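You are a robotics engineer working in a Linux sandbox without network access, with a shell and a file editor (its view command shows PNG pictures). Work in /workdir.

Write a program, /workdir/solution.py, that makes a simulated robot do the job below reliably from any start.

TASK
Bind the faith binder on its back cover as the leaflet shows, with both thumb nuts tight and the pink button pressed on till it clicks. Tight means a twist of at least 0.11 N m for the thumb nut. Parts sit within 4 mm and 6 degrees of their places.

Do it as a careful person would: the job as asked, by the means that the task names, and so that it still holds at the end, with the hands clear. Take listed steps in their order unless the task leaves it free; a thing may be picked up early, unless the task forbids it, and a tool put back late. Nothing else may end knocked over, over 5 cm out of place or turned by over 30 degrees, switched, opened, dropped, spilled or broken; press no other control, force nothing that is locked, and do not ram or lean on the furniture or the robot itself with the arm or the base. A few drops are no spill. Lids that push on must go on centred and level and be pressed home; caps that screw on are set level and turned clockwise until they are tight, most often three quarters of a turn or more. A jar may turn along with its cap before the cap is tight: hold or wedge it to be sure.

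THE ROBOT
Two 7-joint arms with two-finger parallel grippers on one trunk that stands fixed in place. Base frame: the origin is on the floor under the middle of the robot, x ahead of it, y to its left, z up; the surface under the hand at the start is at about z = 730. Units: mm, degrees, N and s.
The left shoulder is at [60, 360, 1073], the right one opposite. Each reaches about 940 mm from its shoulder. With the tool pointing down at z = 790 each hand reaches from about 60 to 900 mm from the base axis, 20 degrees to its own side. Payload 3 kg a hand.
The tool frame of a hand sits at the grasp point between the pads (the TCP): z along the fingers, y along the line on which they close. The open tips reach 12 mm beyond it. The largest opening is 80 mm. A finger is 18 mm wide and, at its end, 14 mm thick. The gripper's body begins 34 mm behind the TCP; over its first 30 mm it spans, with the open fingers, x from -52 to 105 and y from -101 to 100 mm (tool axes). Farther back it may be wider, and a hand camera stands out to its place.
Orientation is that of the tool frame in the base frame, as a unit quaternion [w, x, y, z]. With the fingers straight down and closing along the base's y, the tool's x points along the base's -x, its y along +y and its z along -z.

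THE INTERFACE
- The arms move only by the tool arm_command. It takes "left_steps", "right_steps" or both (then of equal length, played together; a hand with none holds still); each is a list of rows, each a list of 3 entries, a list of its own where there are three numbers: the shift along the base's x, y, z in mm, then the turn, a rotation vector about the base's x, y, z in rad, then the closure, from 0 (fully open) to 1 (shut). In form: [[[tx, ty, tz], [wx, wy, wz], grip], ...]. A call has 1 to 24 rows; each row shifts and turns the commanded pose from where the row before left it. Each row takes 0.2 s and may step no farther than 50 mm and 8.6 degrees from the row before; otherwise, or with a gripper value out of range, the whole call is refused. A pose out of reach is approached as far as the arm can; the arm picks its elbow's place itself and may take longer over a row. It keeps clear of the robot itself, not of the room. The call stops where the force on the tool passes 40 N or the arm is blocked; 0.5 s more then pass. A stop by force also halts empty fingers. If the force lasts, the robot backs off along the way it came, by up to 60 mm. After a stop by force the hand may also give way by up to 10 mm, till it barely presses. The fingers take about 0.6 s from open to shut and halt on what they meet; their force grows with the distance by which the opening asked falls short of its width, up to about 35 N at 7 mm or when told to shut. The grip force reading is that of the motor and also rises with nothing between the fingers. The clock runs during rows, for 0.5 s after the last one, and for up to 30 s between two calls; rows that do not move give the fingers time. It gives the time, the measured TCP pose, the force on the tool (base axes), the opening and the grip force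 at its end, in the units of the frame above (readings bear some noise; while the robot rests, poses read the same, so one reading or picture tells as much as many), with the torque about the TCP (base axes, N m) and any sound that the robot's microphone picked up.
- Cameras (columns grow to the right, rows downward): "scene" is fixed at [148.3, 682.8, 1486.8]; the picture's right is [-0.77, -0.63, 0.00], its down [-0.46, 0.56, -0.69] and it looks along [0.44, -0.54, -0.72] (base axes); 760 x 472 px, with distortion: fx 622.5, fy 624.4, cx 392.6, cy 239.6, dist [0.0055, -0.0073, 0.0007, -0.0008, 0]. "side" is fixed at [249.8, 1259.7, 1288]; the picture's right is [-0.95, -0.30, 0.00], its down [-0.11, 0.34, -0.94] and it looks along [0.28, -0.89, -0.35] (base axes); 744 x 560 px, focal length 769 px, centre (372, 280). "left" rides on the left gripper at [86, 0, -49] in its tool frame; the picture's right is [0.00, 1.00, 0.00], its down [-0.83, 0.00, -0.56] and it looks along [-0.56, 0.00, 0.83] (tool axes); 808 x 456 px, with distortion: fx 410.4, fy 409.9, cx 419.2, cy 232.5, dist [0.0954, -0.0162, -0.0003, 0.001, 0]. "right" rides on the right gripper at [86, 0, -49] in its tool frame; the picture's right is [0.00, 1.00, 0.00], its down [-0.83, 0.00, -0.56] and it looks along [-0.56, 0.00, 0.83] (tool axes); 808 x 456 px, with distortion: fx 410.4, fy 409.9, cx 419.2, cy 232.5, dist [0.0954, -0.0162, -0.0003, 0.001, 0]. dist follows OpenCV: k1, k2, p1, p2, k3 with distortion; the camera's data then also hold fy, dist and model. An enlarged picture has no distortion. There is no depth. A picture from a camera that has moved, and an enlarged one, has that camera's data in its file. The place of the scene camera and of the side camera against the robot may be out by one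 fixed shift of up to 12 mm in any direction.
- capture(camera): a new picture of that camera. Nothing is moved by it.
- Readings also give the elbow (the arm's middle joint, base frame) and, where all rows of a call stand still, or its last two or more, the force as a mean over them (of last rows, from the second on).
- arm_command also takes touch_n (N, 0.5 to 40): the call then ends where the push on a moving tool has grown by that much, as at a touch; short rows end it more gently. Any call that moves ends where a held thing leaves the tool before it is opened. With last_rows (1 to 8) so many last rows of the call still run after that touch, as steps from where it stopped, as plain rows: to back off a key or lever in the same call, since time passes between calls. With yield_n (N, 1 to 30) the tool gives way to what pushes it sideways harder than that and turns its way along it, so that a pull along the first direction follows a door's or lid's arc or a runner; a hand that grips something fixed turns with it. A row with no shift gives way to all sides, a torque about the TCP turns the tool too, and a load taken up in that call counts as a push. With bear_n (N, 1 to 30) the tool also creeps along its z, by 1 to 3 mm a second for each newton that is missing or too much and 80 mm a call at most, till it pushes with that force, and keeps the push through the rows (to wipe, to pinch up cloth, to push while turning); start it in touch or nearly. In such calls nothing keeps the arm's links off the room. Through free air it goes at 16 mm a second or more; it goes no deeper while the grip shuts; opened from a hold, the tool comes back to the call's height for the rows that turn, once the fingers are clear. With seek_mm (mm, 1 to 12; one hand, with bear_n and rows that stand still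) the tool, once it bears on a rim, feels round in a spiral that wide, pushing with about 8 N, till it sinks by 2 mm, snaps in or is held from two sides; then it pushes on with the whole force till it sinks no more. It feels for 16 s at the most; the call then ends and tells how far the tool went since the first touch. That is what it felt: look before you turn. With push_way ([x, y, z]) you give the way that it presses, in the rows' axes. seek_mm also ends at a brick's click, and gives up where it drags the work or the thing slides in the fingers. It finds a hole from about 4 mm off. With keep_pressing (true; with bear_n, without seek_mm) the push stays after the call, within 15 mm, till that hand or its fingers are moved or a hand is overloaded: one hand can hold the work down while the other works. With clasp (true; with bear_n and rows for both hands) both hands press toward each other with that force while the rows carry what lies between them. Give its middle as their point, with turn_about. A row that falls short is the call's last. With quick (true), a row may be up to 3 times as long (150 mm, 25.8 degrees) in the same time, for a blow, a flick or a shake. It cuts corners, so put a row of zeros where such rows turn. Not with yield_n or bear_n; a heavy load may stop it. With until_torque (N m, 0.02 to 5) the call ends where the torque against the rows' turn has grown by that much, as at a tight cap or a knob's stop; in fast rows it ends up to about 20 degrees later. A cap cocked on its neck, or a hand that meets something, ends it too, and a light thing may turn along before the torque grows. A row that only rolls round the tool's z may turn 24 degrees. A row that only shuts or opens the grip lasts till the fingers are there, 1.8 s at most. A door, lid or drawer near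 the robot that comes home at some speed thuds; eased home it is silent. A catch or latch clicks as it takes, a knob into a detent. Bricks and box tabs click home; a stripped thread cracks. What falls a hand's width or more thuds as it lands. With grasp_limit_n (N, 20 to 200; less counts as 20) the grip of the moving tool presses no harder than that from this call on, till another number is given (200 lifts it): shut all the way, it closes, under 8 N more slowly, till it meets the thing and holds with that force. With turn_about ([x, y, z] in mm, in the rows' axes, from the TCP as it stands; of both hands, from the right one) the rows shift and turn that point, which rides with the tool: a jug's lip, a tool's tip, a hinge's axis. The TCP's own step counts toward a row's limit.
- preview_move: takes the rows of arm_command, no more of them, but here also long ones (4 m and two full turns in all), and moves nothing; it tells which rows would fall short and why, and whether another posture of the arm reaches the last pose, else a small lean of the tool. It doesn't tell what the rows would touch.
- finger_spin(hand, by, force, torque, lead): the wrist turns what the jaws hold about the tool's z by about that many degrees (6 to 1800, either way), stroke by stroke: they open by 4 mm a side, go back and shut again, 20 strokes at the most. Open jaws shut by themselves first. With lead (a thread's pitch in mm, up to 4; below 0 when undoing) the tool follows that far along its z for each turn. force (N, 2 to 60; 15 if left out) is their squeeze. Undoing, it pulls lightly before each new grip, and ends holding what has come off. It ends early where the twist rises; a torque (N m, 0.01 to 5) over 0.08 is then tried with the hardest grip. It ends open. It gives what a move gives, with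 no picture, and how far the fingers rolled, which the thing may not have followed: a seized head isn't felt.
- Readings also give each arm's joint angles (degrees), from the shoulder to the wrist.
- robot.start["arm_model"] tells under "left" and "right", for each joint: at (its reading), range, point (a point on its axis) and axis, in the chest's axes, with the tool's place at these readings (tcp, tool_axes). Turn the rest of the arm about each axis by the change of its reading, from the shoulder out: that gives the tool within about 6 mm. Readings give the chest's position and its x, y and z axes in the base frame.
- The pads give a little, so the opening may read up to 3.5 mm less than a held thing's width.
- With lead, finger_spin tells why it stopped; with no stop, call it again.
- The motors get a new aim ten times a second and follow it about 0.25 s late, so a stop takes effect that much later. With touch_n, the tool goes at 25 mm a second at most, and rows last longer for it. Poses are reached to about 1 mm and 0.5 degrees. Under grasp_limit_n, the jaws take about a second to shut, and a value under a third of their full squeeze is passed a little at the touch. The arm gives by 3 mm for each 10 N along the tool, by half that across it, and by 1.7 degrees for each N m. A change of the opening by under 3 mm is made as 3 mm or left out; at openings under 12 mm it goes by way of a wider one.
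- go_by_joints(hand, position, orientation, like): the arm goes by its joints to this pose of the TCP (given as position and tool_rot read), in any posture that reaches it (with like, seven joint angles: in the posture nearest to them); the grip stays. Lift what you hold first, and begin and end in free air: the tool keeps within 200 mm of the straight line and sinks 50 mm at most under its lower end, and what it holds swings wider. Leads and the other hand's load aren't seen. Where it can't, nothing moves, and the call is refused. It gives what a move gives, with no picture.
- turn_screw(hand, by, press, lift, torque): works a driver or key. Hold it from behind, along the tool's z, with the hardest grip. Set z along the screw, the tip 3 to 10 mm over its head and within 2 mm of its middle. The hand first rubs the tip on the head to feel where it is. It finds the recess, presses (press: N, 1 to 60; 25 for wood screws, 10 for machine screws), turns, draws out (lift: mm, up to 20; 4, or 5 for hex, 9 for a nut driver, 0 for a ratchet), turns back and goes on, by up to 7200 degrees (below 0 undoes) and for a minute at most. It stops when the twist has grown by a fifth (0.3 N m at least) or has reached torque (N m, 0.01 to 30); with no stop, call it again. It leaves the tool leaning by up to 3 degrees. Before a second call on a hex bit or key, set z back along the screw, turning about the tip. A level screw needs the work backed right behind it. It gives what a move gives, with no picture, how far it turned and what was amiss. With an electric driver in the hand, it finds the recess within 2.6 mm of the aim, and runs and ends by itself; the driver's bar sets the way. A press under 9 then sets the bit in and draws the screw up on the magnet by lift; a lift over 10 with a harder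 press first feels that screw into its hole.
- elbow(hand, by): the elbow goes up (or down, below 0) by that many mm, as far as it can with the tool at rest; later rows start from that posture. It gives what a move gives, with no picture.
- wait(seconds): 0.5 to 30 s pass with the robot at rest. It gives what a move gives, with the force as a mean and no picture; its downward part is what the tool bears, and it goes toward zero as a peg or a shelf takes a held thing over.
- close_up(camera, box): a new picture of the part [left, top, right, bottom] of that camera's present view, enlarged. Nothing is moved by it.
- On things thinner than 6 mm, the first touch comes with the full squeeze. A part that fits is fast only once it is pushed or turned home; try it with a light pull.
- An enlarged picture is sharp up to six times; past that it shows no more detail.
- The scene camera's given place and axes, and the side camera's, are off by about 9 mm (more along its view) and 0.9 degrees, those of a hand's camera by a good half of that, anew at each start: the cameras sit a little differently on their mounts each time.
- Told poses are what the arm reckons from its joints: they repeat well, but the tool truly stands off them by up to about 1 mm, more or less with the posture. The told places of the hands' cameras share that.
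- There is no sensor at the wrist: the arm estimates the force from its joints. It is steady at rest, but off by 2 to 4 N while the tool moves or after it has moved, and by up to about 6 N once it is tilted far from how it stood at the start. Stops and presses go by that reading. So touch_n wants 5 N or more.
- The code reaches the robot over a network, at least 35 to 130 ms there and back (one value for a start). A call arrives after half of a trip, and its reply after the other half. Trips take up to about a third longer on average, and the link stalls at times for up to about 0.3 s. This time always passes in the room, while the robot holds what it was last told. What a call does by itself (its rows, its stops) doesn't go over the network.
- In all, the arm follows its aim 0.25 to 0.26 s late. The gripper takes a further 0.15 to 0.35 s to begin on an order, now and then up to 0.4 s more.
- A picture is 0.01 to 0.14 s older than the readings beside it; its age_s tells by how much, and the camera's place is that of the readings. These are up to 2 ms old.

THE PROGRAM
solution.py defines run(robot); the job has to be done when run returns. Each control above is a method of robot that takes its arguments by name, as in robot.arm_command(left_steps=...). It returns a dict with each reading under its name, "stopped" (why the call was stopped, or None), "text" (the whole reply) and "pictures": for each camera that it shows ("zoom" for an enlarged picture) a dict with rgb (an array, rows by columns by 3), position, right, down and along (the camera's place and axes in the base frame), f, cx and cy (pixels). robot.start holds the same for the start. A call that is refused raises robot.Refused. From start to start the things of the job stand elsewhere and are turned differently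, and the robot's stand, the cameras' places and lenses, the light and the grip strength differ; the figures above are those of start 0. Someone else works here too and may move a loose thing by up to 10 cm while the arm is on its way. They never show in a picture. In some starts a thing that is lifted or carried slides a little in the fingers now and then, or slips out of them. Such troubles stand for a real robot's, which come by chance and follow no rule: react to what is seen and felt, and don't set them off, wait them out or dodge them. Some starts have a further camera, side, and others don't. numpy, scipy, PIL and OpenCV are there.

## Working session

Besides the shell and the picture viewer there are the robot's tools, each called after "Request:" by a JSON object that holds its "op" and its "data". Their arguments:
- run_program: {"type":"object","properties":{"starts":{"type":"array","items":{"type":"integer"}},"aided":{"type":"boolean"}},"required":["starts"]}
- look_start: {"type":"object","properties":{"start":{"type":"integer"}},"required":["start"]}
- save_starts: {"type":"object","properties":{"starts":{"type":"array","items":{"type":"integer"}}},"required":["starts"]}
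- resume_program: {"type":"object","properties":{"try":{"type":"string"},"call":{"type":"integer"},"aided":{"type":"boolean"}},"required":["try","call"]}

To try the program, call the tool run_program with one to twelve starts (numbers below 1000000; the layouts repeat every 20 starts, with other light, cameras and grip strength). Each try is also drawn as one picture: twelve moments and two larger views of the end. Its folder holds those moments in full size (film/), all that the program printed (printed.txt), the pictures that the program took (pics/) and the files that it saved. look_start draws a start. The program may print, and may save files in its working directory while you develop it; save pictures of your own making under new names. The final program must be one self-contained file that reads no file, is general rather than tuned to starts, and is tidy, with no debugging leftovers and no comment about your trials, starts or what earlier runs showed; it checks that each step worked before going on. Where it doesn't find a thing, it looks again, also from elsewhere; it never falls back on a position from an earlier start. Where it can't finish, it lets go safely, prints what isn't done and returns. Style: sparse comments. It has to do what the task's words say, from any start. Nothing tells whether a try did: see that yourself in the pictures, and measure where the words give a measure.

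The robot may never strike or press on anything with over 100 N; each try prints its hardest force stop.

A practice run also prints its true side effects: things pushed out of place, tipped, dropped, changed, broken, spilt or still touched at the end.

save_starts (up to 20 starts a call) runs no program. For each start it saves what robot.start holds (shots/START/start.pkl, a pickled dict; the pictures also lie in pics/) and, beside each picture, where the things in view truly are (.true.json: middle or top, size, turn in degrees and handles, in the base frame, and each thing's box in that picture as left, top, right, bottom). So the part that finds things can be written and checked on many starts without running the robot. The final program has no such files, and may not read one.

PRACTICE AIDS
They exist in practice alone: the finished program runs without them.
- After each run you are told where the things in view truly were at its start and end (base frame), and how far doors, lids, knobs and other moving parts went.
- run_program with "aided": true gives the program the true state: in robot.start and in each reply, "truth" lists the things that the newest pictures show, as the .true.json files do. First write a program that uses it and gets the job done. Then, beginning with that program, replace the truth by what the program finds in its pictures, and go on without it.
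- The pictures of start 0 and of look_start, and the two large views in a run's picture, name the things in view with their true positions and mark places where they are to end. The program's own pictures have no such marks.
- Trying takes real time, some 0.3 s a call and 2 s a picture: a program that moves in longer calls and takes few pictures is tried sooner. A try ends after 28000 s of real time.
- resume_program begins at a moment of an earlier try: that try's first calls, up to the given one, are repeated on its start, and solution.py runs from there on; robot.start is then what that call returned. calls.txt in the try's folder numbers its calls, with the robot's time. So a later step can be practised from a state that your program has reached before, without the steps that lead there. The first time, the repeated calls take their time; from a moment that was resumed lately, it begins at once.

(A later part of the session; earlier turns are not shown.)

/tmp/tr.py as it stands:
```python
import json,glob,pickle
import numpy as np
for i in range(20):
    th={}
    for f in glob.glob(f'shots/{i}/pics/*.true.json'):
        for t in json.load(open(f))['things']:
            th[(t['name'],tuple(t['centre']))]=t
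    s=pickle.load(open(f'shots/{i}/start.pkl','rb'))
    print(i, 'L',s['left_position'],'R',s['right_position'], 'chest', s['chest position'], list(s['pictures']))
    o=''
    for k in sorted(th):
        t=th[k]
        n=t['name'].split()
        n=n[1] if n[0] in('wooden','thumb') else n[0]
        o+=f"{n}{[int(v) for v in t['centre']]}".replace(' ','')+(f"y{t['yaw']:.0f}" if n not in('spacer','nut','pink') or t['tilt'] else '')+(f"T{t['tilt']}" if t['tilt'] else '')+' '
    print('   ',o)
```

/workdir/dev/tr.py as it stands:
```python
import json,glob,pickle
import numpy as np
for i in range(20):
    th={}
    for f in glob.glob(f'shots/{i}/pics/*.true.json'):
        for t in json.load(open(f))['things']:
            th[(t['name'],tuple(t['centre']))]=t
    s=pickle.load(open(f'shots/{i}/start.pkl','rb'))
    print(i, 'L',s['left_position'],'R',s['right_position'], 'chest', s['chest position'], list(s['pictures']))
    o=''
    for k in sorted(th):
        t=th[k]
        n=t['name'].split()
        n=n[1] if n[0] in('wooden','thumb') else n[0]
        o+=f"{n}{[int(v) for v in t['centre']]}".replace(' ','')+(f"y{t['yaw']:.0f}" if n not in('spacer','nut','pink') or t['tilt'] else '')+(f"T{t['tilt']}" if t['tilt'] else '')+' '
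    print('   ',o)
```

```bash
cd /workdir; cat dev/src/e_fit.py dev/src/g_bench.py
```

```text
def ring(radius, z, count, middle=(0, 0)):
    a = np.linspace(0, 2 * np.pi, count, endpoint=False)
    out = np.column_stack([np.cos(a), np.sin(a), 0 * a])
    return out * radius + [*middle, z], np.cross(UP, out)


def line(a, b, count):
    a, b = np.array(a, float), np.array(b, float)
    return np.linspace(a, b, count), np.tile(unit(b - a), (count, 1))


def joined(pieces):
    return [np.concatenate(column) for column in zip(*pieces)]


def toward(eye, points, z):
    """Where the lines from some points to an eye pass a height."""
    return points + (eye - points) * (z - points[:, 2:]) / (eye[2] - points[:, 2:])


def flanks(eye, radius, low, high, count):
    if norm(eye[:2]) < 0.2 * norm(eye):
        return []
    half = np.degrees(np.arccos(radius / norm(eye[:2])))
    feet = [spin(azimuth(eye) + side * half)[:, 0] * radius for side in (-1, 1)]
    return [line(foot + UP * low, foot + UP * high, count) for foot in feet]


def cylinder(eye, radius, low, high):
    """The edges of a cylinder along z that an eye sees."""
    pieces = flanks(eye, radius, low + 0.5, high - 0.5, int(high - low))
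    for z, open_to_eye in ((low, eye[2] < low), (high, eye[2] > high)):
        points, tangents = ring(radius, z, 48)
        keep = open_to_eye | (points[:, :2] @ eye[:2] > radius ** 2)
        pieces.append((points[keep], tangents[keep]))
    return joined(pieces)


@dataclass(frozen=True)
class Drum:
    """A round part. Its frame lies in its middle, with z along its axis."""
    name: str
    colour: str
    radius: float
    height: float
    rings: tuple
    collar: tuple = (0, 0)
    either_way: bool = False

    @property
    def width(self):
        return 2 * self.radius

    def outline(self, eye):
        high = self.height / 2
        shoulder = self.collar[1] - high
        pieces = [cylinder(eye, self.radius, shoulder, high)]
        if self.collar[1]:
            points, tangents = cylinder(eye, self.collar[0], -high, shoulder)
            keep = (eye[2] < shoulder) | (np.linalg.norm(toward(eye, points, shoulder)[:, :2], axis=1) > self.radius)
            pieces.append((points[keep], tangents[keep]))
        if abs(eye[2]) > 0.2 * norm(eye):
            pieces.append(ring(self.rings[int(eye[2] < 0)], np.sign(eye[2]) * high, 32))
        return joined(pieces)

    def hull(self):
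        high = self.height / 2
        rims = (self.radius, high), (self.radius, self.collar[1] - high), (self.collar[0] or self.radius, -high)
        return np.vstack([ring(radius, z, 24)[0] for radius, z in rims])

    def tilt(self, R):
        return lean(R[:, 2]) if self.either_way or R[2, 2] > 0 else 180 - lean(R[:, 2])

    def attitudes(self):
        tilts = (30, 55, 90) if self.either_way else (30, 55, 90, 130)
        leaning = [spin(yaw) @ tip(tilt) for tilt in tilts for yaw in range(0, 360, 20)]
        return [np.eye(3), tip(180)][:2 - self.either_way] + leaning

    def footprint(self):
        return np.vstack([ring(radius, 0, 12)[0] for radius in (8, 26)])


@dataclass(frozen=True)
class Pin:
    """The chamfered end of a post or stud. Its frame lies in the middle of its top."""
    radius: float
    chamfer: float
    length: float

    def outline(self, eye):
        rim, tangents = ring(self.radius, -self.chamfer, 40)
        top = ring(self.radius - self.chamfer, 0, 40)[0]
        facing = unit(rim * [1, 1, 0]) @ unit(eye)
        slope = facing + unit(eye)[2]
        side, end = (facing < 0) & (slope > 0), slope <= 0
        return joined([(rim[side], tangents[side]), (top[end], tangents[end])]
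                      + flanks(eye, self.radius, -self.length, -self.chamfer, 12))


@dataclass(frozen=True)
class Sheet:
    """A page or cover. Its frame lies in the middle of its top face, with x toward the holes.

    patches are (colour, weight, x range, y range), the first one its main colour; knob is the box of its ornament.
    """
    name: str
    half: tuple
    thickness: float
    margin: float = 12.0
    patches: tuple = ()
    knob: tuple = ()

    @property
    def width(self):
        return np.ptp(self.knob[1])

    @property
    def holes(self):
        return np.array([[self.half[0] - self.margin, side * POST_GAP / 2, 0] for side in (-1, 1)])

    def outline(self, eye):
        x, y = self.half
        corners = [vec(x, y, 0), vec(-x, y, 0), vec(-x, -y, 0), vec(x, -y, 0)]
        pieces = []
        for a, b in zip(corners, np.roll(corners, 1, 0)):
            inset = 6 * unit(b - a)
            pieces.append(line(a + inset, b - inset, 32))
            if unit(eye - a) @ unit(a + b) > 0.15:
                pieces.append(line(a + inset - UP * self.thickness, b - inset - UP * self.thickness, 16))
        for middle in self.holes if self.knob else ():
            points, tangents = ring(HOLE, -self.thickness, 24, middle[:2])
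            keep = np.linalg.norm(toward(eye, points, 0) - middle, axis=1) < HOLE - 0.6
            pieces += [ring(HOLE, 0, 32, middle[:2]), (points[keep], tangents[keep])]
        return joined(pieces)

    def hull(self):
        x, y = self.half
        return block((-x, x), (-y, y), (-self.thickness, -self.thickness), 12)

    footprint = hull

    def tilt(self, R):
        return lean(R[:, 2])


def block(xs, ys, zs, step):
    """A lattice of points that fills a box."""
    axes = [np.linspace(low, high, 1 + int(np.ceil((high - low) / step))) for low, high in (xs, ys, zs)]
    return np.stack(np.meshgrid(*axes), -1).reshape(-1, 3)


def edges(view, points, tangents, reach):
    """Looks across a model's edges, that many mm each way, for the edges in the picture."""
    pixels = view.project(points)
    along = unit(view.project(points + 0.1 * tangents) - pixels + 1e-9)
    across = along[:, ::-1] * [-1, 1]
    scale = view.scale(points.mean(0))
    span = max(reach * scale, 3.0)
    stride = max(0.5, span / 14)
    offsets = np.arange(-np.ceil(span / stride) - 5, np.ceil(span / stride) + 6) * stride
    profile = sum(view.sample(pixels[:, None] + offsets[:, None] * across[:, None] + k * stride * along[:, None])
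                  for k in (-3, -1.5, 0, 1.5, 3))
    profile = np.log(profile / 5 + 25)
    profile += 1.5 * (profile - profile.mean(-1, keepdims=True))
    width = max(1.3, 1.0 / stride)
    slope = np.linalg.norm(ndimage.gaussian_filter1d(profile, width, axis=1, order=1), axis=-1) * width * 2.5
    best = 5 + np.argmax((np.minimum(slope, 0.5 + 0.2 * slope) * np.exp(-(offsets / span) ** 2))[:, 5:-5], 1)
    rows = np.arange(len(points))
    for _ in range(2):
        best = np.clip(best + np.sign(slope[rows, best + 1] - slope[rows, best - 1]).astype(int)
                       * (slope[rows, best] < np.maximum(slope[rows, best + 1], slope[rows, best - 1])), 2, len(offsets) - 3)
    before, peak, after = (slope[rows, best + k] for k in (-1, 0, 1))
    shift = offsets[best] + stride * np.clip((after - before) / np.maximum(2 * (2 * peak - before - after), 1e-6), -1, 1)
    seen = view.inside(pixels, min(span, 8)) & view.inside(pixels + shift[:, None] * across, 3)
    seen &= ~behind_fingers(view, points, 0.3)
    return across, shift / scale, np.clip((peak - 0.04) / 0.12, 0, 1) * seen, seen


def fit(model, pose, views, reaches=(3, 2, 1.2, 0.7, 0.4), give=(30, 30, 30, 30, 30, 30)):
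    """Moves a model's pose till its edges lie on those in the views.

    give tells how far it may depart from the first guess, in mm and degrees.
    Returns the pose and the share of its edges that was found.
    """
    stiffness = 1 / (np.array(give, float) * np.r_[1, 1, 1, np.radians([1, 1, 1])])
    total = np.zeros(6)
    for reach in np.repeat(reaches, 2):
        slopes, misses, weights, found = [], [], [], []
        for view in views:
            points, tangents = model.outline(pose.inverse()(view.camera.p))
            points, tangents = pose(points), tangents @ pose.R.T
            across, miss, strength, seen = edges(view, points, tangents, reach)
            scale = view.scale(points.mean(0))
            pull = np.column_stack([np.sum((view.project(points + 0.01 * e) - view.project(points)) * across, 1)
                                    for e in np.eye(3)]) / 0.01 / scale
            tolerance = max(reach / 3, 0.6 / scale)
            slopes.append(np.hstack([pull, np.cross(points - pose.p, pull)]))
            misses.append(miss)
            weights.append(np.column_stack([strength, np.full(len(miss), tolerance)]))
            found.append((strength * np.exp(-(miss / max(0.25, 1.2 / scale)) ** 2))[seen])
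        slopes, misses, (strength, tolerance) = np.vstack(slopes), np.concatenate(misses), np.vstack(weights).T
        step = np.zeros(6)
        for _ in range(4):
            weight = strength / (1 + ((misses - slopes @ step) / tolerance) ** 2) ** 2 / (2 * tolerance) ** 2
            step = np.linalg.solve(slopes.T * weight @ slopes + np.diag(stiffness ** 2),
                                   slopes.T * weight @ misses - stiffness ** 2 * total)
        pose, total = pose.nudged(step), total + step
    found = np.concatenate(found)
    return pose, float(found.sum() / max(len(found), 20))


def search(model, guesses, views, radius, **options):
    """Fits a model near the best of some guesses, each of which may be that many mm off."""
    view = views[0]
    grain = 2.5 if isinstance(model, Drum) else 1.0
    zoom = min(1.0, grain / view.scale(guesses[0].p))
    hue = hues(cv2.resize(view.rgb, None, fx=zoom, fy=zoom, interpolation=cv2.INTER_AREA))
    image = cv2.GaussianBlur(hue * np.float32([1.5, 1.5, 1]), (0, 0), 0.8)
    gx, gy = (cv2.Sobel(image, -1, *order) / 8 for order in ((1, 0), (0, 1)))
    maps = np.array([np.linalg.norm(gx * np.cos(a) + gy * np.sin(a), axis=-1) for a in np.arange(8) * np.pi / 8])
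    maps = np.tanh((maps - np.roll(maps, 4, 0)).clip(0) / 0.04)
    pad = int(radius * grain) + 1
    maps = np.pad(maps, ((0, 0), (pad, pad), (pad, pad)))
    paint = np.pad(likeness(hue, model.colour), pad) if isinstance(model, Drum) else None

    def tally(layers, pixels):
        cells = np.rint((pixels + 0.5) * zoom - 0.5).astype(int)
        return sum(layer[y:y + 2 * pad + 1, x:x + 2 * pad + 1] for layer, (x, y) in zip(layers, cells)) / len(cells)

    ranked = []
    for guess in guesses:
        points, tangents = model.outline(guess.inverse()(view.camera.p))
        pixels = view.project(guess(points))
        keep = view.inside(pixels, 1 + 1 / zoom) & ~behind_fingers(view, guess(points), 0.3)
        if keep.sum() < 12:
            continue
        along = view.project(guess(points + 0.1 * tangents)) - pixels
        bins = np.rint(np.arctan2(along[:, 0], -along[:, 1]) * 8 / np.pi).astype(int) % 8
        score = tally([maps[k] for k in bins[keep]], pixels[keep])
        if paint is not None:
            middle = view.project(guess.p)
            score += 0.4 * tally([paint] * keep.sum(), np.clip(0.8 * pixels[keep] + 0.2 * middle, 0, view.size - 1 - 1 / zoom))
        row, column = np.unravel_index(np.argmax(score), score.shape)
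        place = view.on_plane(view.project(guess.p) + vec(column - pad, row - pad) / zoom, guess.p[2])
        ranked.append((score.max(), Pose(place, guess.R)))
    ranked.sort(key=lambda item: -item[0])
    fits = [fit(model, pose, views, **options) for _, pose in ranked[:6]]
    return max(fits, key=lambda item: item[1], default=(guesses[0], 0.0))


def marks(view, sheet, pose, margin):
    """Marks of a sheet's print, as places in its frame and their descriptors."""
    plan = Plan(-vec(*sheet.half) - margin, vec(*sheet.half) + margin, 0.22, 0.0)
    points = plan.points()
    image, valid = plan.draw(view, pose(points))
    eye = pose.inverse()(view.camera.p)
    valid &= ~behind(eye, points, *(np.array(sheet.knob) + [-2, 2]), (-1, KNOB + 1))
    grey = np.log(image.mean(-1) + 20)
    grey = np.clip(128 + 200 * (grey - cv2.GaussianBlur(grey, (0, 0), 12)), 0, 255).astype(np.uint8)
    mask = ndimage.binary_erosion(valid, iterations=6).astype(np.uint8)
    found, codes = cv2.SIFT_create(2500, contrastThreshold=0.012, edgeThreshold=20).detectAndCompute(grey, mask)
    return plan.point(np.reshape([mark.pt[::-1] for mark in found], (-1, 2))), codes


def follow(sheet, known, view, guess):
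    """A sheet's pose, from marks of its print whose places are known. Returns it and how many marks agree."""
    places, codes = marks(view, sheet, guess, 8)
    matches = cv2.BFMatcher(crossCheck=True).match(known[1], codes) if len(places) else []
    pairs = [(known[0][m.queryIdx], places[m.trainIdx]) for m in matches]
    pairs = np.array([pair for pair in pairs if norm(pair[0] - pair[1]) < 25])
    if len(pairs) < 12:
        return guess, 0
    agree = cv2.findHomography(pairs[:, 0, :2], pairs[:, 1, :2], cv2.RANSAC, 0.3, maxIters=5000)[1].ravel() > 0
    points, pixels = pairs[agree, 0], view.project(guess(pairs[agree, 1]))

    def misses(x):
        return np.r_[(view.project(guess.nudged(x)(points)) - pixels).ravel(), x * [0.02, 0.02, 0.02, 1, 1, 1]]

    x = optimize.least_squares(misses, np.zeros(6), x_scale=[1, 1, 1, 0.02, 0.02, 0.02], loss="soft_l1").x
    return guess.nudged(x), int(np.sum(np.linalg.norm(misses(x)[:-6].reshape(-1, 2), axis=1) < 1.5))


def seek_sheet(sheet, guess, view, radius, yaws):
    """Fits a sheet that lies about flat, at first with its stitching and other thin dark lines wiped out."""
    plain = copy(view)
    plain.rgb = cv2.morphologyEx(view.rgb, cv2.MORPH_CLOSE, disc(max(2.0, 1.4 * view.scale(guess.p))))
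    guesses = [Pose(guess.p + UP * z, spin(yaw) @ guess.R) for yaw in yaws for z in (0, -4, -8, 4)]
    pose = search(sheet, guesses, [plain], radius, reaches=(5, 3, 2, 1))[0]
    return fit(sheet, pose, [view], (0.8, 0.5, 0.3))


def hues(rgb):
    red, green, blue = np.moveaxis(np.log(rgb + 12), -1, 0)
    return np.stack([red - green, blue - green, (red + green + blue) / 3], -1)


def likeness(hue, colour):
    *mean, spread, shade = COLOURS[colour]
    off = (hue - np.float32(mean)) / np.float32([spread, spread, shade])
    return np.exp(-np.sum(off ** 2, -1) ** 1.5)


def within(points, xs, ys, margin=0.0):
    return ((points[..., 0] > xs[0] - margin) & (points[..., 0] < xs[1] + margin)
            & (points[..., 1] > ys[0] - margin) & (points[..., 1] < ys[1] + margin))


def span(half):
    return (-half[0], half[0]), (-half[1], half[1])


def disc(radius):
    cells = np.arange(-int(radius), int(radius) + 1)
    return (np.hypot(*np.meshgrid(cells, cells)) <= radius).astype(np.uint8)


def pattern(sheet):
    """Points on and around a sheet, with the colours that they should or should not have."""
    out = []
    for colour, weight, xs, ys in sheet.patches:
        points = block((xs[0] + 1, xs[1] - 1), (ys[0] + 1, ys[1] - 1), (0, 0), 9)
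        out.append((colour, weight, points))
    colour, weight, xs, ys = sheet.patches[0]
    if sheet.knob:
        out[0] = colour, weight, out[0][2][~within(out[0][2], *sheet.knob, 2)]
    around = block((xs[0] - 4, xs[1] + 4), (ys[0] - 4, ys[1] + 4), (0, 0), 9)
    return out + [(colour, -1, around[~within(around, xs, ys, 3)])]


@dataclass
class Relief:
    """Heights as they are, widened by about 2 mm and by 9 mm, and the distance to the nearest obstacle."""
    height: np.ndarray
    near: np.ndarray
    wide: np.ndarray
    room: np.ndarray


class Bench:
    """What the hand cameras have seen of the table: a picture from above, the things in it and their heights."""

    def __init__(self):
        self.plan = Plan((190, -720), (1100, 760), 1.5)
        self.points = self.plan.points()
        self.mat = self.binder = self.hue = self.grade = self.relief = None
        self.loose, self.stack, self.top = [], [BACK], MAT + BACK.thickness

    def window(self, points, margin):
        cells = self.plan.cell(points).reshape(-1, 2)
        pad = margin / self.plan.step
        low = np.clip(cells.min(0) - pad, 0, np.array(self.plan.shape) - 2).astype(int)
        high = np.clip(cells.max(0) + pad + 1, low + 2, self.plan.shape).astype(int)
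        return np.s_[low[0]:high[0], low[1]:high[1]]

    def at(self, raster, points):
        cells = np.clip(np.rint(self.plan.cell(points)).astype(int), 0, np.array(self.plan.shape) - 1)
        return raster[cells[..., 0], cells[..., 1]]

    def cover(self, points, margin=0.0):
        """The cells under some points' convex hull."""
        part = self.window(points, margin + 3)
        corners = cv2.convexHull(np.rint(8 * (self.plan.cell(points) - [part[0].start, part[1].start])[:, ::-1]).astype(np.int32))
        mask = cv2.fillConvexPoly(np.zeros(self.points[part].shape[:2], np.uint8), corners, 1, shift=3)
        rows, columns = np.nonzero(cv2.dilate(mask, disc(margin / self.plan.step)))
        return rows + part[0].start, columns + part[1].start

    def boxes(self):
        """The binder as it stands, as boxes in its own frame."""
        high = self.top - self.binder.p[2]
        boxes = [(*span(vec(*COVER) + 7), (-4, max(high, 5)))]
        boxes += [((x - 11, x + 11), (y - 11, y + 11), (0, POST_TOP - self.binder.p[2])) for x, y, _ in BACK.holes]
        return boxes + ([(*self.stack[-1].knob, (0, high + KNOB))] if self.stack[-1].knob else [])

    def compose(self, views):
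        """Lays pictures side by side, each where it looks down best."""
        self.hue = np.zeros(self.plan.shape + (3,), np.float32) + np.float32(COLOURS["table"][:3])
        self.grade = np.zeros(self.plan.shape, np.float32)
        surface = self.points.copy()
        if self.binder:
            surface[self.cover(self.binder(BACK.hull())) + (2,)] = self.top + 5
        for view in views:
            rays = view.ray(block((0, view.size[0]), (0, view.size[1]), (0, 0), 200)[:, :2])
            drop = view.camera.p[2] - MAT
            part = self.window(view.camera.p + rays * drop / np.maximum(-rays[:, 2:], 0.3), 5)
            points = surface[part]
            image, valid = self.plan.draw(view, points)
            if len(self.stack) > 1:
                local = self.binder.inverse()
                valid &= ~np.any([behind(local(view.camera.p), local(points), *box) for box in self.boxes()[:3]], 0)
            distance = np.linalg.norm(points - view.camera.p, axis=-1)
            grade = valid * (drop / distance) ** 2 * np.minimum(1.5, (450 / distance) ** 0.5)
            better = grade > self.grade[part]
            self.hue[part][better], self.grade[part][better] = hues(image)[better], grade[better]

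    def find_mat(self):
        mask = (cv2.blur(likeness(self.hue, "mat"), (7, 7)) > 0.55).astype(np.uint8)
        labels, count = ndimage.label(cv2.morphologyEx(mask, cv2.MORPH_OPEN, disc(3)))
        areas = np.bincount(labels.ravel())[1:]
        if not count or areas.max() * self.plan.step ** 2 < 40000:
            raise Trouble("the mat was not found")
        cells = np.argwhere(np.isin(labels, 1 + np.flatnonzero(areas > areas.max() / 5)))
        middle, (a, b), angle = cv2.minAreaRect(cells.astype(np.float32))
        yaw = 90 + wrap(2 * (angle + (90 if b > a else 0) - 90)) / 2
        return Pose(self.plan.point(middle), spin(yaw))

    def furnish(self, mat):
        """Notes what stands fixed around the mat: the leaflet behind it, the walls, the table's edge."""
        self.mat = mat
        local = mat.inverse()(self.points)
        along, ahead = local[..., 0], -local[..., 1]
        self.ground = np.where(within(local, *span(CUTTING_MAT.half)), MAT, TABLE).astype(np.float32)
        self.leaflet = (np.abs(along) < 225) & (ahead > CUTTING_MAT.half[1] + 4)
        self.fixed = np.where(self.leaflet, np.clip(MAT + 1.75 * (ahead - 172), MAT, 1000), self.ground).astype(np.float32)
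        self.fixed[(along < -590) | (ahead > 360)] = 2000
        self.brink = (ahead < -370) | (np.abs(along) > 520)

    def find_sheet(self, sheet):
        """The level pose at which a sheet's colours match best, and how well."""
        marks = pattern(sheet)
        rasters = {colour: likeness(cv2.blur(self.hue, (3, 3)), colour) for colour, _, _ in marks}
        main = rasters[marks[0][0]]
        main[self.leaflet] = 0
        if self.binder and self.stack[-1].patches[0][0] == marks[0][0]:
            main[self.cover(self.binder(BACK.hull()))] *= 0.5
        total = sum(weight for _, weight, _ in marks if weight > 0)
        centre = marks[0][2].mean(0)

        def best(spots, yaws):
            scores = [sum(weight * self.at(rasters[colour], spots[:, None] + (points - centre) @ spin(yaw).T).mean(1)
                          for colour, weight, points in marks) / total for yaw in yaws]
            yaw, spot = np.unravel_index(np.argmax(scores), np.shape(scores))
            return spots[spot], yaws[yaw], np.max(scores)

        spots = self.points[::4, ::4][cv2.blur(main, (13, 13))[::4, ::4] > 0.35]
        if not len(spots):
            return None, 0.0
        spot, yaw, _ = best(spots, np.arange(0, 360, 7.5))
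        spot, yaw, score = best(spot + block((-6, 6), (-6, 6), (0, 0), 1.5), yaw + np.arange(-7.5, 8, 1.5))
        return Pose(spot - spin(yaw) @ centre + UP * sheet.thickness, spin(yaw)), score

    def find_drums(self):
        """Places that have the colour and size of a small part: (how well, model, place)."""
        step = self.plan.step
        barred = self.leaflet | (self.grade == 0)
        local = self.binder.inverse()(self.points)
        if len(self.stack) == 1:
            barred |= within(local, *span(COVER), 11) & (np.abs(local[..., 0]) > 32) & (np.abs(local[..., 1]) > 50)
        for hole in BACK.holes:
            barred |= np.linalg.norm(local - hole, axis=-1) < 13
        printed = within(local, *span(COVER), 8)
        for sheet in [*self.loose, Thing(self.stack[-1], self.binder)]:
            printed[self.cover(sheet.pose(sheet.model.hull()), 1)] = True
            if sheet.model.knob:
                barred[self.cover(sheet.pose(block(*sheet.model.knob, (0, 0), 99)), 7)] = True
        found = []
        for drum in (SPACER, NUT, BUTTON):
            like = likeness(self.hue, drum.colour)
            if drum is NUT:
                like = np.maximum(like, (self.hue[..., 1] < -0.08) & (self.hue[..., 2] > 5.4) & ~printed)
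            inner, gap, outer = (disc(r / step) for r in (drum.radius - 0.5, drum.radius + 6, drum.radius + 11))
            outer = outer - np.pad(gap, (len(outer) - len(gap)) // 2)
            inside, outside = (cv2.filter2D(like.astype(np.float32), -1, k / k.sum()) for k in (inner, outer))
            score = (inside - 1.6 * outside) * ~barred * np.where(printed, 0.4, 1)
            peaks = (score == cv2.dilate(score, disc(drum.radius / step))) & (score > 0.15)
            found += [(value, drum, place) for value, place in zip(score[peaks], self.points[peaks])]
        kept = []
        for item in sorted(found, key=lambda item: -item[0] * item[1].radius):
            if all(norm(item[2] - other[2]) > 0.75 * (item[1].radius + other[1].radius) for other in kept):
                kept.append(item)
        return kept

    def take_stock(self):
        """Lists the loose parts; fainter likenesses are kept as doubtful, anything else coloured as clutter."""
        self.loose, self.doubtful = [], []
        for sheet in (*PAGES, FRONT):
            pose, score = (None, 0) if sheet in self.stack else self.find_sheet(sheet)
            if score > 0.35:
                self.loose.append(Thing(sheet, pose))
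        self.clutter = np.hypot(self.hue[..., 0] + 0.03, self.hue[..., 1] - 0.02) > 0.14
        self.clutter[self.cover(self.binder(BACK.hull()), 22)] = False
        found = sorted(self.find_drums(), key=lambda item: -item[0])
        self.update(cluttered=False)
        for score, drum, place in found:
            place = np.r_[place[:2], self.at(self.relief.height, place) + drum.height / 2]
            (self.loose if score > 0.52 else self.doubtful).append(Thing(drum, Pose(place, np.eye(3))))
        for thing in self.loose:
            self.clutter[self.cover(thing.pose(thing.model.hull()), 14)] = False
        self.clutter = ndimage.binary_opening(self.clutter & ~self.leaflet, disc(2))
        self.update()

    def update(self, spare=None, cluttered=True):
        """Works out the heights, with one thing left out."""
        height = self.fixed.copy()
        solids = [self.binder(block(*box, 999)) for box in self.boxes()]
        for thing in self.loose:
            if thing is spare:
                continue
            solids.append(thing.pose(thing.model.hull()))
            if isinstance(thing.model, Sheet):
                solids[-1] = solids[-1] + UP * thing.model.thickness
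                solids.append(thing.pose(block(*thing.model.knob, (KNOB, KNOB), 99)))
        for points in solids:
            cells = self.cover(points)
            height[cells] = np.maximum(height[cells], points[:, 2].max())
        if cluttered:
            height[self.clutter] = np.maximum(height[self.clutter], MAT + 25)
        bare = (height == self.ground) & (self.grade > 0) & ~self.brink
        self.relief = Relief(height, cv2.dilate(height, disc(1.5)), cv2.dilate(height, disc(6)),
                             cv2.distanceTransform(bare.astype(np.uint8), cv2.DIST_L2, 3) * self.plan.step)

    def clearance(self, pose, opening, load=None):
        """How high a hand, with what it holds, is above whatever lies under it."""
        shapes = [(fingers(opening), self.relief.near), (HAND, self.relief.wide)]
        if load:
            shapes.append((load.pose(load.model.hull()), self.relief.wide))
        return min(np.min(pose(points)[:, 2] - self.at(height, pose(points))) for points, height in shapes)
```

```bash
cd /workdir; cat dev/src/d_calib.py; cat dev/show.py dev/off.py; cat runs/015_start9/notes.txt; ls runs; python3 dev/tr.py | head -70
```

```text
class Plan:
    """A level plane, as a raster with rows along x and columns along y."""

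    def __init__(self, low, high, step, z=MAT):
        self.low, self.step, self.z = np.array(low, float), step, z
        self.shape = tuple(np.ceil((np.array(high) - self.low) / step).astype(int))

    def point(self, cells):
        flat = self.low + np.asarray(cells, float) * self.step
        return np.concatenate([flat, np.full_like(flat[..., :1], self.z)], -1)

    def cell(self, points):
        return (np.asarray(points, float)[..., :2] - self.low) / self.step

    def points(self):
        return self.point(np.moveaxis(np.indices(self.shape), 0, -1))

    def draw(self, view, points):
        """The picture at some of the plane's points, and where it is valid."""
        pixels = view.project(points)
        blur = 0.4 * view.scale(points.mean((0, 1))) * self.step
        image = cv2.GaussianBlur(view.rgb, (0, 0), blur) if blur > 0.6 else view.rgb
        return view.sample(pixels, image), view.inside(pixels) & ~behind_fingers(view, points)


def behind(eye, points, xs, ys, zs):
    """Which points a box hides from an eye."""
    a, b = [(np.array(corner) - eye) / (points - eye + 1e-6) for corner in zip(xs, ys, zs)]
    enter, leave = np.minimum(a, b).max(-1), np.maximum(a, b).min(-1)
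    return (enter < leave) & (enter < 1) & (leave > 0)


def behind_fingers(view, points, margin=4.0):
    eye, points = view.hand.inverse()(view.camera.p), view.hand.inverse()(points)
    ys = vec(view.opening / 2 - margin, view.opening / 2 + 26 + margin)
    return np.any([behind(eye, points, (-10 - margin, 10 + margin), side * ys, (-60, TIP + margin)) for side in (-1, 1)], 0)


def calibrate(views, middle):
    """The correction of a hand camera's mounting that makes its pictures of the mat agree."""
    plan = Plan(middle[:2] - 230, middle[:2] + 230, 0.7)
    sift, matcher = cv2.SIFT_create(1500), cv2.BFMatcher(crossCheck=True)
    found = []
    for view in views:
        image, valid = plan.draw(view, plan.points())
        grey = np.clip(image.mean(-1) * 150 / np.median(image[valid]), 0, 255).astype(np.uint8)
        marks, codes = sift.detectAndCompute(grey, ndimage.binary_erosion(valid, iterations=10).astype(np.uint8))
        found.append((plan.point([m.pt[::-1] for m in marks]), codes))
    pairs = []
    for i, j in zip(*np.triu_indices(len(views), 1)):
        matches = matcher.match(found[i][1], found[j][1])
        a, b = found[i][0][[m.queryIdx for m in matches]], found[j][0][[m.trainIdx for m in matches]]
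        close = np.linalg.norm(a - b, axis=1) < 40
        if close.sum() < 15:
            continue
        agree = cv2.findHomography(a[close, :2], b[close, :2], cv2.RANSAC, 1.5)[1].ravel() > 0
        if agree.sum() >= 15:
            pairs.append([(view.told, view.ray(view.project(spots[close][agree])) @ view.camera.R)
                          for view, spots in ((views[i], a), (views[j], b))])
    if len(pairs) < len(views):
        raise Trouble("too few marks were seen to check the camera")

    def misses(x):
        fix = Pose(x[:3], turn(x[3:] / 100))
        out = [x[:3] / 10, x[3:] / 2]
        for pair in pairs:
            (p, u), (q, v) = [((told @ fix).p, rays @ (told @ fix).R.T) for told, rays in pair]
            across = np.cross(u, v)
            weight = 4 / np.sqrt(len(u))
            height = p[2] + u[:, 2] * np.sum(np.cross(q - p, v) * across, 1) / np.sum(across ** 2, 1)
            out += [weight * (unit(across) @ (q - p)) / 0.4, weight * (height - MAT - 3) / 2.5]
        return np.concatenate(out)

    x = optimize.least_squares(misses, np.zeros(6)).x
    x = optimize.least_squares(misses, x, loss="soft_l1", f_scale=0.5).x
    return Pose(x[:3], turn(x[3:] / 100))


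def white_balance(view):
    """Gains that make the bare table, the brighter part of the view, a neutral light grey."""
    pixels = view.raw[::4, ::4].reshape(-1, 3).astype(float)
    light = pixels.mean(1)
    table = np.median(pixels[(light > np.percentile(light, 55)) & (pixels.max(1) < 250)], 0)
    return 190 / table
# show.py run cols scale idx... : pictures with the logged fits -> /tmp/a.png
import sys; sys.path.insert(0,'/workdir/dev')
from off import *
run=glob.glob(f'/workdir/runs/{sys.argv[1]}*')[0].split('/')[-1]
D=load(run); cols=int(sys.argv[2]); sc=float(sys.argv[3]); ims=[]
for a in sys.argv[4:]:
    i=int(a); v=mkview(D['log'][i]); im=np.clip(v.rgb,0,255).astype(np.uint8).copy(); txt=f'p{i}'
    for f in D['fits']:
        if i in f['views']: overlay(v,getattr(S,f['model']),Pose(*f['pose']),im,r=1/min(sc,1)); txt+=f" {f['model']} {f['score']:.2f}"
    im=cv2.resize(im,None,fx=sc,fy=sc,interpolation=cv2.INTER_AREA)
    cv2.putText(im,txt,(4,14),0,.5,(0,0,0),3); cv2.putText(im,txt,(4,14),0,.5,(255,255,0),1); ims.append(im)
wr('/tmp/a.png',grid(ims,cols))
# offline helpers
import glob,pickle,sys,types,numpy as np,cv2
src=''.join(open(f).read() for f in sorted(glob.glob('/workdir/dev/src/*.py')))
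open('/tmp/sol_off.py','w').write(src); sys.path.insert(0,'/tmp')
from sol_off import *
import sol_off as S
I=Pose(np.zeros(3),np.eye(3))
def mkview(e,fix=None,gain=None):
    rgb=cv2.imdecode(np.frombuffer(e['png'],np.uint8),1)
    if fix is None: fix=Pose(*e['fix']) if 'fix' in e else I
    if gain is None: gain=e.get('gain',np.ones(3))
    v=View(dict(rgb=rgb,position=e['p'],right=e['R'][:,0],down=e['R'][:,1],along=e['R'][:,2],f=e['f'],cx=e['c'][0],cy=e['c'][1]),fix,gain)
    v.hand=Pose(*e['hand']); v.opening=e['opening']; v.e=e
    return v
def load(run): return pickle.load(open(f'/workdir/runs/{run}/log.pkl','rb'))
def wr(path,im): cv2.imwrite(path,np.clip(im,0,255).astype(np.uint8)[...,::-1])
def grid(ims,cols):
    H=max(i.shape[0] for i in ims); W=max(i.shape[1] for i in ims)
    ims=[cv2.copyMakeBorder(np.clip(i,0,255).astype(np.uint8),0,H-i.shape[0],0,W-i.shape[1],cv2.BORDER_CONSTANT) for i in ims]
    while len(ims)%cols: ims.append(np.zeros_like(ims[0]))
    return np.vstack([np.hstack(ims[k:k+cols]) for k in range(0,len(ims),cols)])
import os
RUNS=['006_start12']+['007_start%d'%k for k in (1,6,9,13,18,19)]
def calibrated(run):
    D=load(run); f=f'/workdir/runs/{run}/fix.pkl'
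    if os.path.exists(f): fx=pickle.load(open(f,'rb'))
    else:
        fx={}
        for arm,s in (('left',1),('right',-1)):
            E=[e for e in D['log'] if e['arm']==arm][:6]
            x=calibrate([mkview(e) for e in E],vec(660,s*170,0)); fx[arm]=(x.p,x.R)
        pickle.dump(fx,open(f,'wb'))
    gn={e['arm']:white_balance(mkview(e)) for e in D['log'] if e['tag']=='near'}
    for e in D['log']: e['fix']=fx[e['arm']]; e['gain']=gn[e['arm']]
    return D
def overlay(v,model,pose,im=None,col=(255,0,0),r=1):
    im=np.clip(v.rgb,0,255).astype(np.uint8).copy() if im is None else im
    pts,_=model.outline(pose.inverse()(v.camera.p)); pts=pose(pts)
    hid=behind_fingers(v,pts,.3)
    for q,h in zip(v.project(pts),hid):
        if np.all(np.abs(q)<3000): cv2.circle(im,(int(round(q[0]*8)),int(round(q[1]*8))),int(r*8),(0,0,255) if h else col,-1,cv2.LINE_AA,3)
    return im
MODELS={'green':'GREEN','yellow':'YELLOW','rainbow':'RAINBOW','striped':'STRIPED','front':'FRONT','wooden':'SPACER','thumb':'NUT','pink':'BUTTON'}
def model_of(t): return getattr(S,MODELS[t['name'].split()[0]])
[328|p0] inspect thumb nut [425.6  12.7 735.6] 1 0.72
[331|p1] hover left thumb nut [ 0.1 -0.3 -0.4] 0.69 [165.  -0.   0.]
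[335|p2] at grip [-0.01  0.09  0.48] 0.82 [-0.94  0.7   9.35] 0.0
[339|p3] in hand [-0.92  0.05  9.34] [ 0.03 -0.66 -0.02] [-0.8 -0.3  0. ] 0.84 20.7
[340|p3] line [ 1.12  0.23 -1.26]
[341|p3] line [ 0.32 -0.47 -1.66]
[342|p3] line [ 0.22 -0.47 -0.96]
[343|p3]    < arm_command {'stopped': "stopped in row 5 (left hand): the force on the tool changed by as much as was asked; the commanded pose now lies on the row's line, as far along as the tool got", 'stopped in row 5 (left hand)': "the force on the tool changed by as much as was asked; the commanded pose now lies on the row's line, as far along as the tool got"}
[344|p3]    < finger_spin {'fingers rolled': 1140.0, 'strokes': 7}
[348|p4]    < finger_spin {'stopped': 'the twist at the wrist rose to the torque asked for', 'fingers rolled': 1054.0, 'strokes': 8}
[359|p6] inspect thumb nut [523.8  39.3 743.7] 0 0.75
[359|p6] ferry left [ 0. 24.  0.] [442.  36. 748.] [165.  24.   0.]
[363|p7] hover left thumb nut [ 0.2 -0.1  0.4] 0.72 [ 0. 24.  0.]
[367|p8] at grip [-0.31 -0.75  0.13] 0.21 [-4.45  0.95 11.  ] 0.0
002_start0
003_start0
004_start0
005_start0
006_start12
006_start2
007_start1
007_start13
007_start17
007_start18
007_start19
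007_start2
007_start6
007_start9
008_start2
009_start9
010_start6
011_start9
012_start9
013_start9
014_start9
015_start9
0 L [613.2, 287.1, 1040.6] R [571.0, -241.5, 1039.8] chest [0.3, -0.0, 1073.2] ['scene', 'right', 'left', 'side']
    front[516,351,743]y-112T4 green[857,-287,744]y109 pink[621,-211,743] rainbow[815,373,744]y81 striped[777,-136,744]y-90 nut[565,101,744] nut[652,219,744] spacer[415,-245,735] spacer[458,27,735] spacer[484,-16,735] spacer[506,117,735] spacer[530,33,737]y-94T90 spacer[566,143,743] spacer[572,-256,743] spacer[611,-102,743] yellow[777,200,744]y-90 
1 L [611.3, 307.4, 1080.8] R [646.7, -206.5, 973.9] chest [-0.1, 0.1, 1073.1] ['scene', 'right', 'left', 'side']
    front[371,108,737]y12 green[753,-352,744]y6 pink[603,-204,743] rainbow[768,367,744]y108 striped[714,-126,744]y10 nut[483,-139,736] nut[569,198,744] spacer[355,-164,735] spacer[486,-220,738]y-61T32 spacer[507,80,743] spacer[515,-326,743] spacer[520,-268,743] spacer[549,-85,743] spacer[568,-268,743] spacer[577,-145,743] yellow[727,200,744]y-90 
2 L [615.3, 329.6, 993.4] R [663.1, -107.9, 1023.2] chest [-0.0, -0.3, 1073.1] ['scene', 'right', 'left', 'side']
    front[552,412,745]y16 green[791,-288,744]y35 pink[512,25,743] rainbow[741,435,744]y-30 striped[727,-86,744]y-90 nut[467,74,736] nut[484,249,740]y89T90 spacer[396,-91,735] spacer[396,56,735] spacer[459,178,735] spacer[511,-169,743] spacer[519,-113,743] spacer[524,79,743] spacer[547,-14,743] spacer[564,-285,743] yellow[727,250,744]y-90 
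3 L [508.6, 280.0, 1065.4] R [554.4, -157.3, 985.6] chest [0.1, -0.0, 1073.0] ['scene', 'right', 'left', 'side']
    front[455,266,742]y-1T5 green[737,-267,744]y76 pink[607,-80,743] rainbow[752,413,744]y-108 striped[727,-86,744]y-90 nut[443,89,736] nut[561,430,744] spacer[421,-47,735] spacer[448,-171,735] spacer[463,-108,735] spacer[483,-238,737]y84T90 spacer[507,-291,743] spacer[518,75,743] spacer[519,-334,735] spacer[529,-72,743] yellow[727,250,744]y-90 
4 L [514.6, 314.5, 1033.9] R [538.2, -181.9, 1077.3] chest [-0.1, -0.0, 1073.0] ['scene', 'right', 'left', 'side']
    front[560,365,745]y-49 green[834,-259,744]y150 pink[496,-172,735] rainbow[841,465,744]y-26 striped[777,-86,744]y-90 nut[578,139,744] nut[589,-56,744] spacer[393,-181,735] spacer[435,72,735] spacer[451,-28,735] spacer[531,25,737]y-79T90 spacer[562,97,743] spacer[579,-206,743] spacer[640,-181,743] spacer[648,-111,743] yellow[777,250,744]y-90 
5 L [575.0, 323.3, 1009.2] R [577.3, -174.3, 985.8] chest [0.0, 0.0, 1072.9] ['scene', 'right', 'left', 'side']
    front[504,410,745]y-154 green[820,-264,744]y-149T5 pink[446,-9,735] rainbow[756,415,744]y158 striped[712,-67,744]y86 nut[433,144,736] nut[605,174,744] spacer[368,-43,735] spacer[412,-75,735] spacer[418,-193,735] spacer[425,92,735] spacer[477,116,735] spacer[526,-38,743] spacer[554,-178,743] spacer[609,-318,743] yellow[727,250,744]y-90 
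6 L [432.4, 301.7, 1041.0] R [620.1, -184.1, 988.9] chest [0.1, -0.1, 1073.0] ['scene', 'right', 'left', 'side']
    front[662,408,745]y-6 green[827,-236,744]y-90 pink[610,-92,743] rainbow[916,418,744]y-114 striped[794,-83,744]y0 nut[619,228,744] nut[683,256,744] spacer[440,-75,735] spacer[468,-179,735] spacer[514,22,735] spacer[537,80,735] spacer[576,-33,737]y41T90 spacer[584,-324,735] spacer[628,-22,743] spacer[690,-5,743] yellow[827,250,744]y-90 
7 L [540.3, 323.2, 992.1] R [535.6, -162.6, 1079.6] chest [0.2, -0.0, 1073.0] ['scene', 'right', 'left', 'side']
    front[552,363,745]y104 green[778,-352,744]y96 pink[403,-138,735] rainbow[823,370,744]y-105T5 striped[727,-136,744]y-90 nut[510,214,744] nut[573,194,744] spacer[449,-116,735] spacer[452,98,735] spacer[482,-288,735] spacer[498,-190,743] spacer[498,-147,743] spacer[506,-41,743] spacer[522,49,743] spacer[529,-291,743] yellow[727,200,744]y-90 
8 L [522.6, 207.7, 979.5] R [563.9, -338.9, 1058.0] chest [-0.1, 0.0, 1073.1] ['scene', 'right', 'left', 'side']
    front[558,309,745]y-83 green[790,-395,744]y-14 pink[540,-438,743] rainbow[749,267,744]y151 striped[727,-236,744]y-90 nut[484,-129,736] nut[600,-167,744] spacer[437,25,735] spacer[455,-408,735] spacer[480,-331,735] spacer[483,-60,737]y-89T90 spacer[523,-142,743] spacer[545,-252,743] spacer[562,-186,743] spacer[596,-401,743] yellow[727,100,744]y-90 
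9 L [534.7, 197.9, 1072.3] R [511.5, -162.6, 995.5] chest [0.1, 0.1, 1073.0] ['scene', 'right', 'left', 'side']
    front[519,299,745]y2 green[777,-311,744]y-170 pink[597,-354,743] rainbow[693,368,744]y-59 striped[727,-136,744]y-90 nut[426,13,736] nut[524,39,744] spacer[414,-48,735] spacer[481,-361,735] spacer[482,10,735] spacer[483,-216,735] spacer[506,-25,743] spacer[534,-280,743] spacer[536,-380,735] spacer[576,-77,743] yellow[727,200,744]y-90 
10 L [575.7, 361.2, 1058.6] R [480.4, -70.9, 976.0] chest [-0.1, -0.1, 1072.9] ['scene', 'right', 'left', 'side']
    front[463,389,743]y-67T4 green[720,-296,744]y75 pink[465,76,735] rainbow[739,442,744]y51 striped[727,-86,744]y-90 nut[510,91,744] nut[531,39,744] spacer[410,-80,735] spacer[422,-194,735] spacer[445,-100,735] spacer[511,-222,743] spacer[541,-116,743] spacer[554,-209,743] spacer[561,224,743] spacer[601,-224,743] yellow[727,250,744]y-90 
11 L [500.9, 204.4, 1017.4] R [575.8, -286.3, 1031.6] chest [-0.0, 0.1, 1072.9] ['scene', 'right', 'left', 'side']
    front[559,244,745]y-168 green[769,-404,744]y92 pink[441,-313,735] rainbow[851,321,744]y155 striped[777,-186,744]y-90 nut[485,-4,736] nut[557,-65,744] spacer[407,-155,735] spacer[510,-344,735] spacer[511,-130,735] spacer[531,-14,735] spacer[547,-137,743] spacer[564,-181,743] spacer[575,-434,735] spacer[621,-249,743] yellow[777,150,744]y-90 
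12 L [576.7, 199.1, 1001.5] R [532.5, -206.9, 993.7] chest [0.1, 0.1, 1073.0] ['scene', 'right', 'left', 'side']
    front[473,267,743]y105T4 green[804,-356,744]y-152 pink[551,-239,743] rainbow[820,328,744]y-104T5 striped[727,-186,744]y-90 nut[516,5,744] nut[609,391,740]y-2T90 spacer[380,-305,735] spacer[381,-102,735] spacer[468,7,735] spacer[489,-384,739]y-62T44 spacer[502,68,743] spacer[505,-346,743] spacer[526,-161,743] spacer[581,-429,735] yellow[727,150,744]y-90 
13 L [491.4, 193.2, 1061.3] R [525.0, -157.3, 1063.4] chest [0.0, -0.1, 1073.0] ['scene', 'right', 'left', 'side']
    front[503,292,745]y53 green[728,-360,744]y-139 pink[409,-88,735] rainbow[727,300,744]y-90 striped[727,-186,744]y-90 nut[486,-62,738]y81T22 nut[555,-150,744] spacer[394,-271,735] spacer[459,20,735] spacer[487,-422,738]y101T26 spacer[507,-275,743] spacer[519,-18,743] spacer[523,-394,743] spacer[530,-313,743] spacer[542,-194,743] yellow[710,152,744]y-180 
14 L [642.7, 213.1, 1050.0] R [485.8, -215.7, 1048.6] chest [0.0, -0.2, 1073.1] ['scene', 'right', 'left', 'side']
    front[517,265,743]y48T4 green[857,-343,744]y-98 pink[477,-193,735] rainbow[750,336,744]y-169 striped[777,-186,744]y-90 nut[464,-81,736] nut[503,-35,736] spacer[505,-90,735] spacer[530,97,735] spacer[557,-169,743] spacer[560,-316,743] spacer[581,-11,743] spacer[595,-215,743] spacer[615,-120,743] spacer[647,-201,743] yellow[777,150,744]y-90 
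15 L [616.8, 301.4, 1018.8] R [522.6, -91.9, 1055.6] chest [-0.1, 0.1, 1073.0] ['scene', 'right', 'left', 'side']
    front[561,375,745]y0 green[818,-265,744]y-19T6 pink[382,-127,735] rainbow[714,437,744]y83 striped[727,-86,744]y-90 nut[451,267,736] nut[517,156,744] spacer[417,-78,735] spacer[438,-8,735] spacer[453,-149,735] spacer[486,-97,735] spacer[501,-58,743] spacer[535,-257,743] spacer[542,-12,743] spacer[609,-172,743] yellow[727,250,744]y-90 
16 L [494.8, 277.3, 1034.5] R [497.1, -197.4, 1030.9] chest [-0.1, 0.0, 1073.1] ['scene', 'right', 'left', 'side']
    front[472,349,743]y-83T4 green[754,-320,744]y155 pink[444,-293,735] rainbow[688,371,744]y35 striped[727,-136,744]y-90 nut[523,29,744] nut[577,124,744] spacer[402,68,735] spacer[415,17,735] spacer[502,-160,743] spacer[516,-354,743] spacer[528,-83,743] spacer[556,-323,743] spacer[591,-117,743] spacer[602,-381,735] yellow[727,200,744]y-90 
17 L [518.4, 290.8, 1004.7] R [659.1, -219.9, 1047.7] chest [0.1, 0.1, 1073.0] ['scene', 'right', 'left', 'side']
    front[500,431,745]y166 green[798,-294,744]y147 pink[481,-317,735] rainbow[816,419,744]y-124 striped[727,-86,744]y-90 nut[482,283,736] nut[505,140,744] spacer[362,46,735] spacer[432,73,735] spacer[481,39,735] spacer[481,191,735] spacer[487,-121,738]y58T45 spacer[489,-60,737]y-89T90 spacer[521,34,743] spacer[540,-31,743] yellow[727,250,744]y-90 
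18 L [487.1, 228.2, 1037.1] R [613.0, -245.2, 1038.2] chest [0.1, -0.3, 1072.9] ['scene', 'right', 'left', 'side']
    front[455,214,737]y-19 green[835,-401,744]y-22 pink[615,-144,743] rainbow[720,311,744]y-160 striped[765,-204,744]y-163 nut[537,-114,739]y112T42 nut[643,70,744] spacer[477,-24,735] spacer[498,-135,735] spacer[511,-308,735] spacer[532,-364,737]y-103T90 spacer[534,-48,735] spacer[627,-329,743] spacer[649,-250,743] spacer[655,-429,738]y30T32 yellow[777,150,744]y-90 
19 L [477.4, 238.0, 1048.0] R [580.6, -181.8, 1020.6] chest [-0.2, 0.2, 1073.0] ['scene', 'right', 'left', 'side']
    front[473,307,741]y-13T3 green[820,-377,744]y2 pink[538,-94,740]y32T29 rainbow[750,355,744]y-78 striped[777,-186,744]y-90 nut[555,143,744] nut[559,89,744] spacer[408,-205,735] spacer[494,-66,735] spacer[508,65,735] spacer[530,-145,737]y-92T90 spacer[594,-163,743] spacer[606,-414,743] spacer[632,-239,743] spacer[644,-157,743] yellow[777,150,744]y-90 
```

```bash
cd /workdir; python3 dev/show.py 015 2 .8 6 7 8 5; cat runs/015_start9/printed.txt | cut -c1-400 | tail -30
```

```text
feel 7.3 [673.2  78.1 820.1] [-179.8    0.2    0.3] w 20.7 F [ 1.1  0.9 -0.1] T [-0.06, 0.17, -0.08] stopped in row 5 (left hand): the force on the tool changed by as much as was asked; the commanded pose now lies on the row's line, as far along as th []
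spin [674.7  78.9 817.7] [-60.3   0.6  -1.2] w 32.9 F [ 0.5 -0.3 -2.1] T [0.01, 0.01, -0.05]  ['fingers rolled: 1140.0', 'strokes: 7']
[675.74  77.99 808.39] 0.8280788119599247
spin [674.6  77.9 816.1] [74.3  0.4  0.4] w 34.0 F [ 1.9  0.3 -2.4] T [0.04, 0.04, -0.13] the twist at the wrist rose to the torque asked for ['fingers rolled: 1054.0', 'strokes: 8']
[675.03  79.19 805.6 ] 0.786192160138971
shut [674.7  79.3 814.3] [179.9   0.2   0. ] w 20.7 F [ 1.3 -0.4 -0.6] T [-0.01, 0.25, -0.23]  []
twist [674.5  79.  814.2] [176.3   0.1   0.1] w 20.4 F [ 0.6 -1.5 -1.4] T [-0.03, 0.17, -0.1]  []
twist [674.4  79.  814.2] [172.2   0.1   0. ] w 20.0 F [ 1.8  1.5 -2. ] T [-0.27, 0.23, -0.21]  []
twist [674.5  79.  814.2] [168.2   0.1   0. ] w 20.0 F [-0.7  0.  -1.6] T [-0.2, 0.2, -0.07]  []
Traceback (most recent call last):
  File "solution.py", line 1402, in run
    arm = job.fetch(NUT, post)
  File "solution.py", line 1258, in fetch
    self.ferry(thing, post)
    ~~~~~~~~~~^^^^^^^^^^^^^
  File "solution.py", line 1194, in ferry
    self.pick(arm, thing, grip)
    ~~~~~~~~~^^^^^^^^^^^^^^^^^^
  File "solution.py", line 1230, in pick
    raise Lost(f"the {model.name} is no longer there")
<run_path>.Lost: the thumb nut is no longer there
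```

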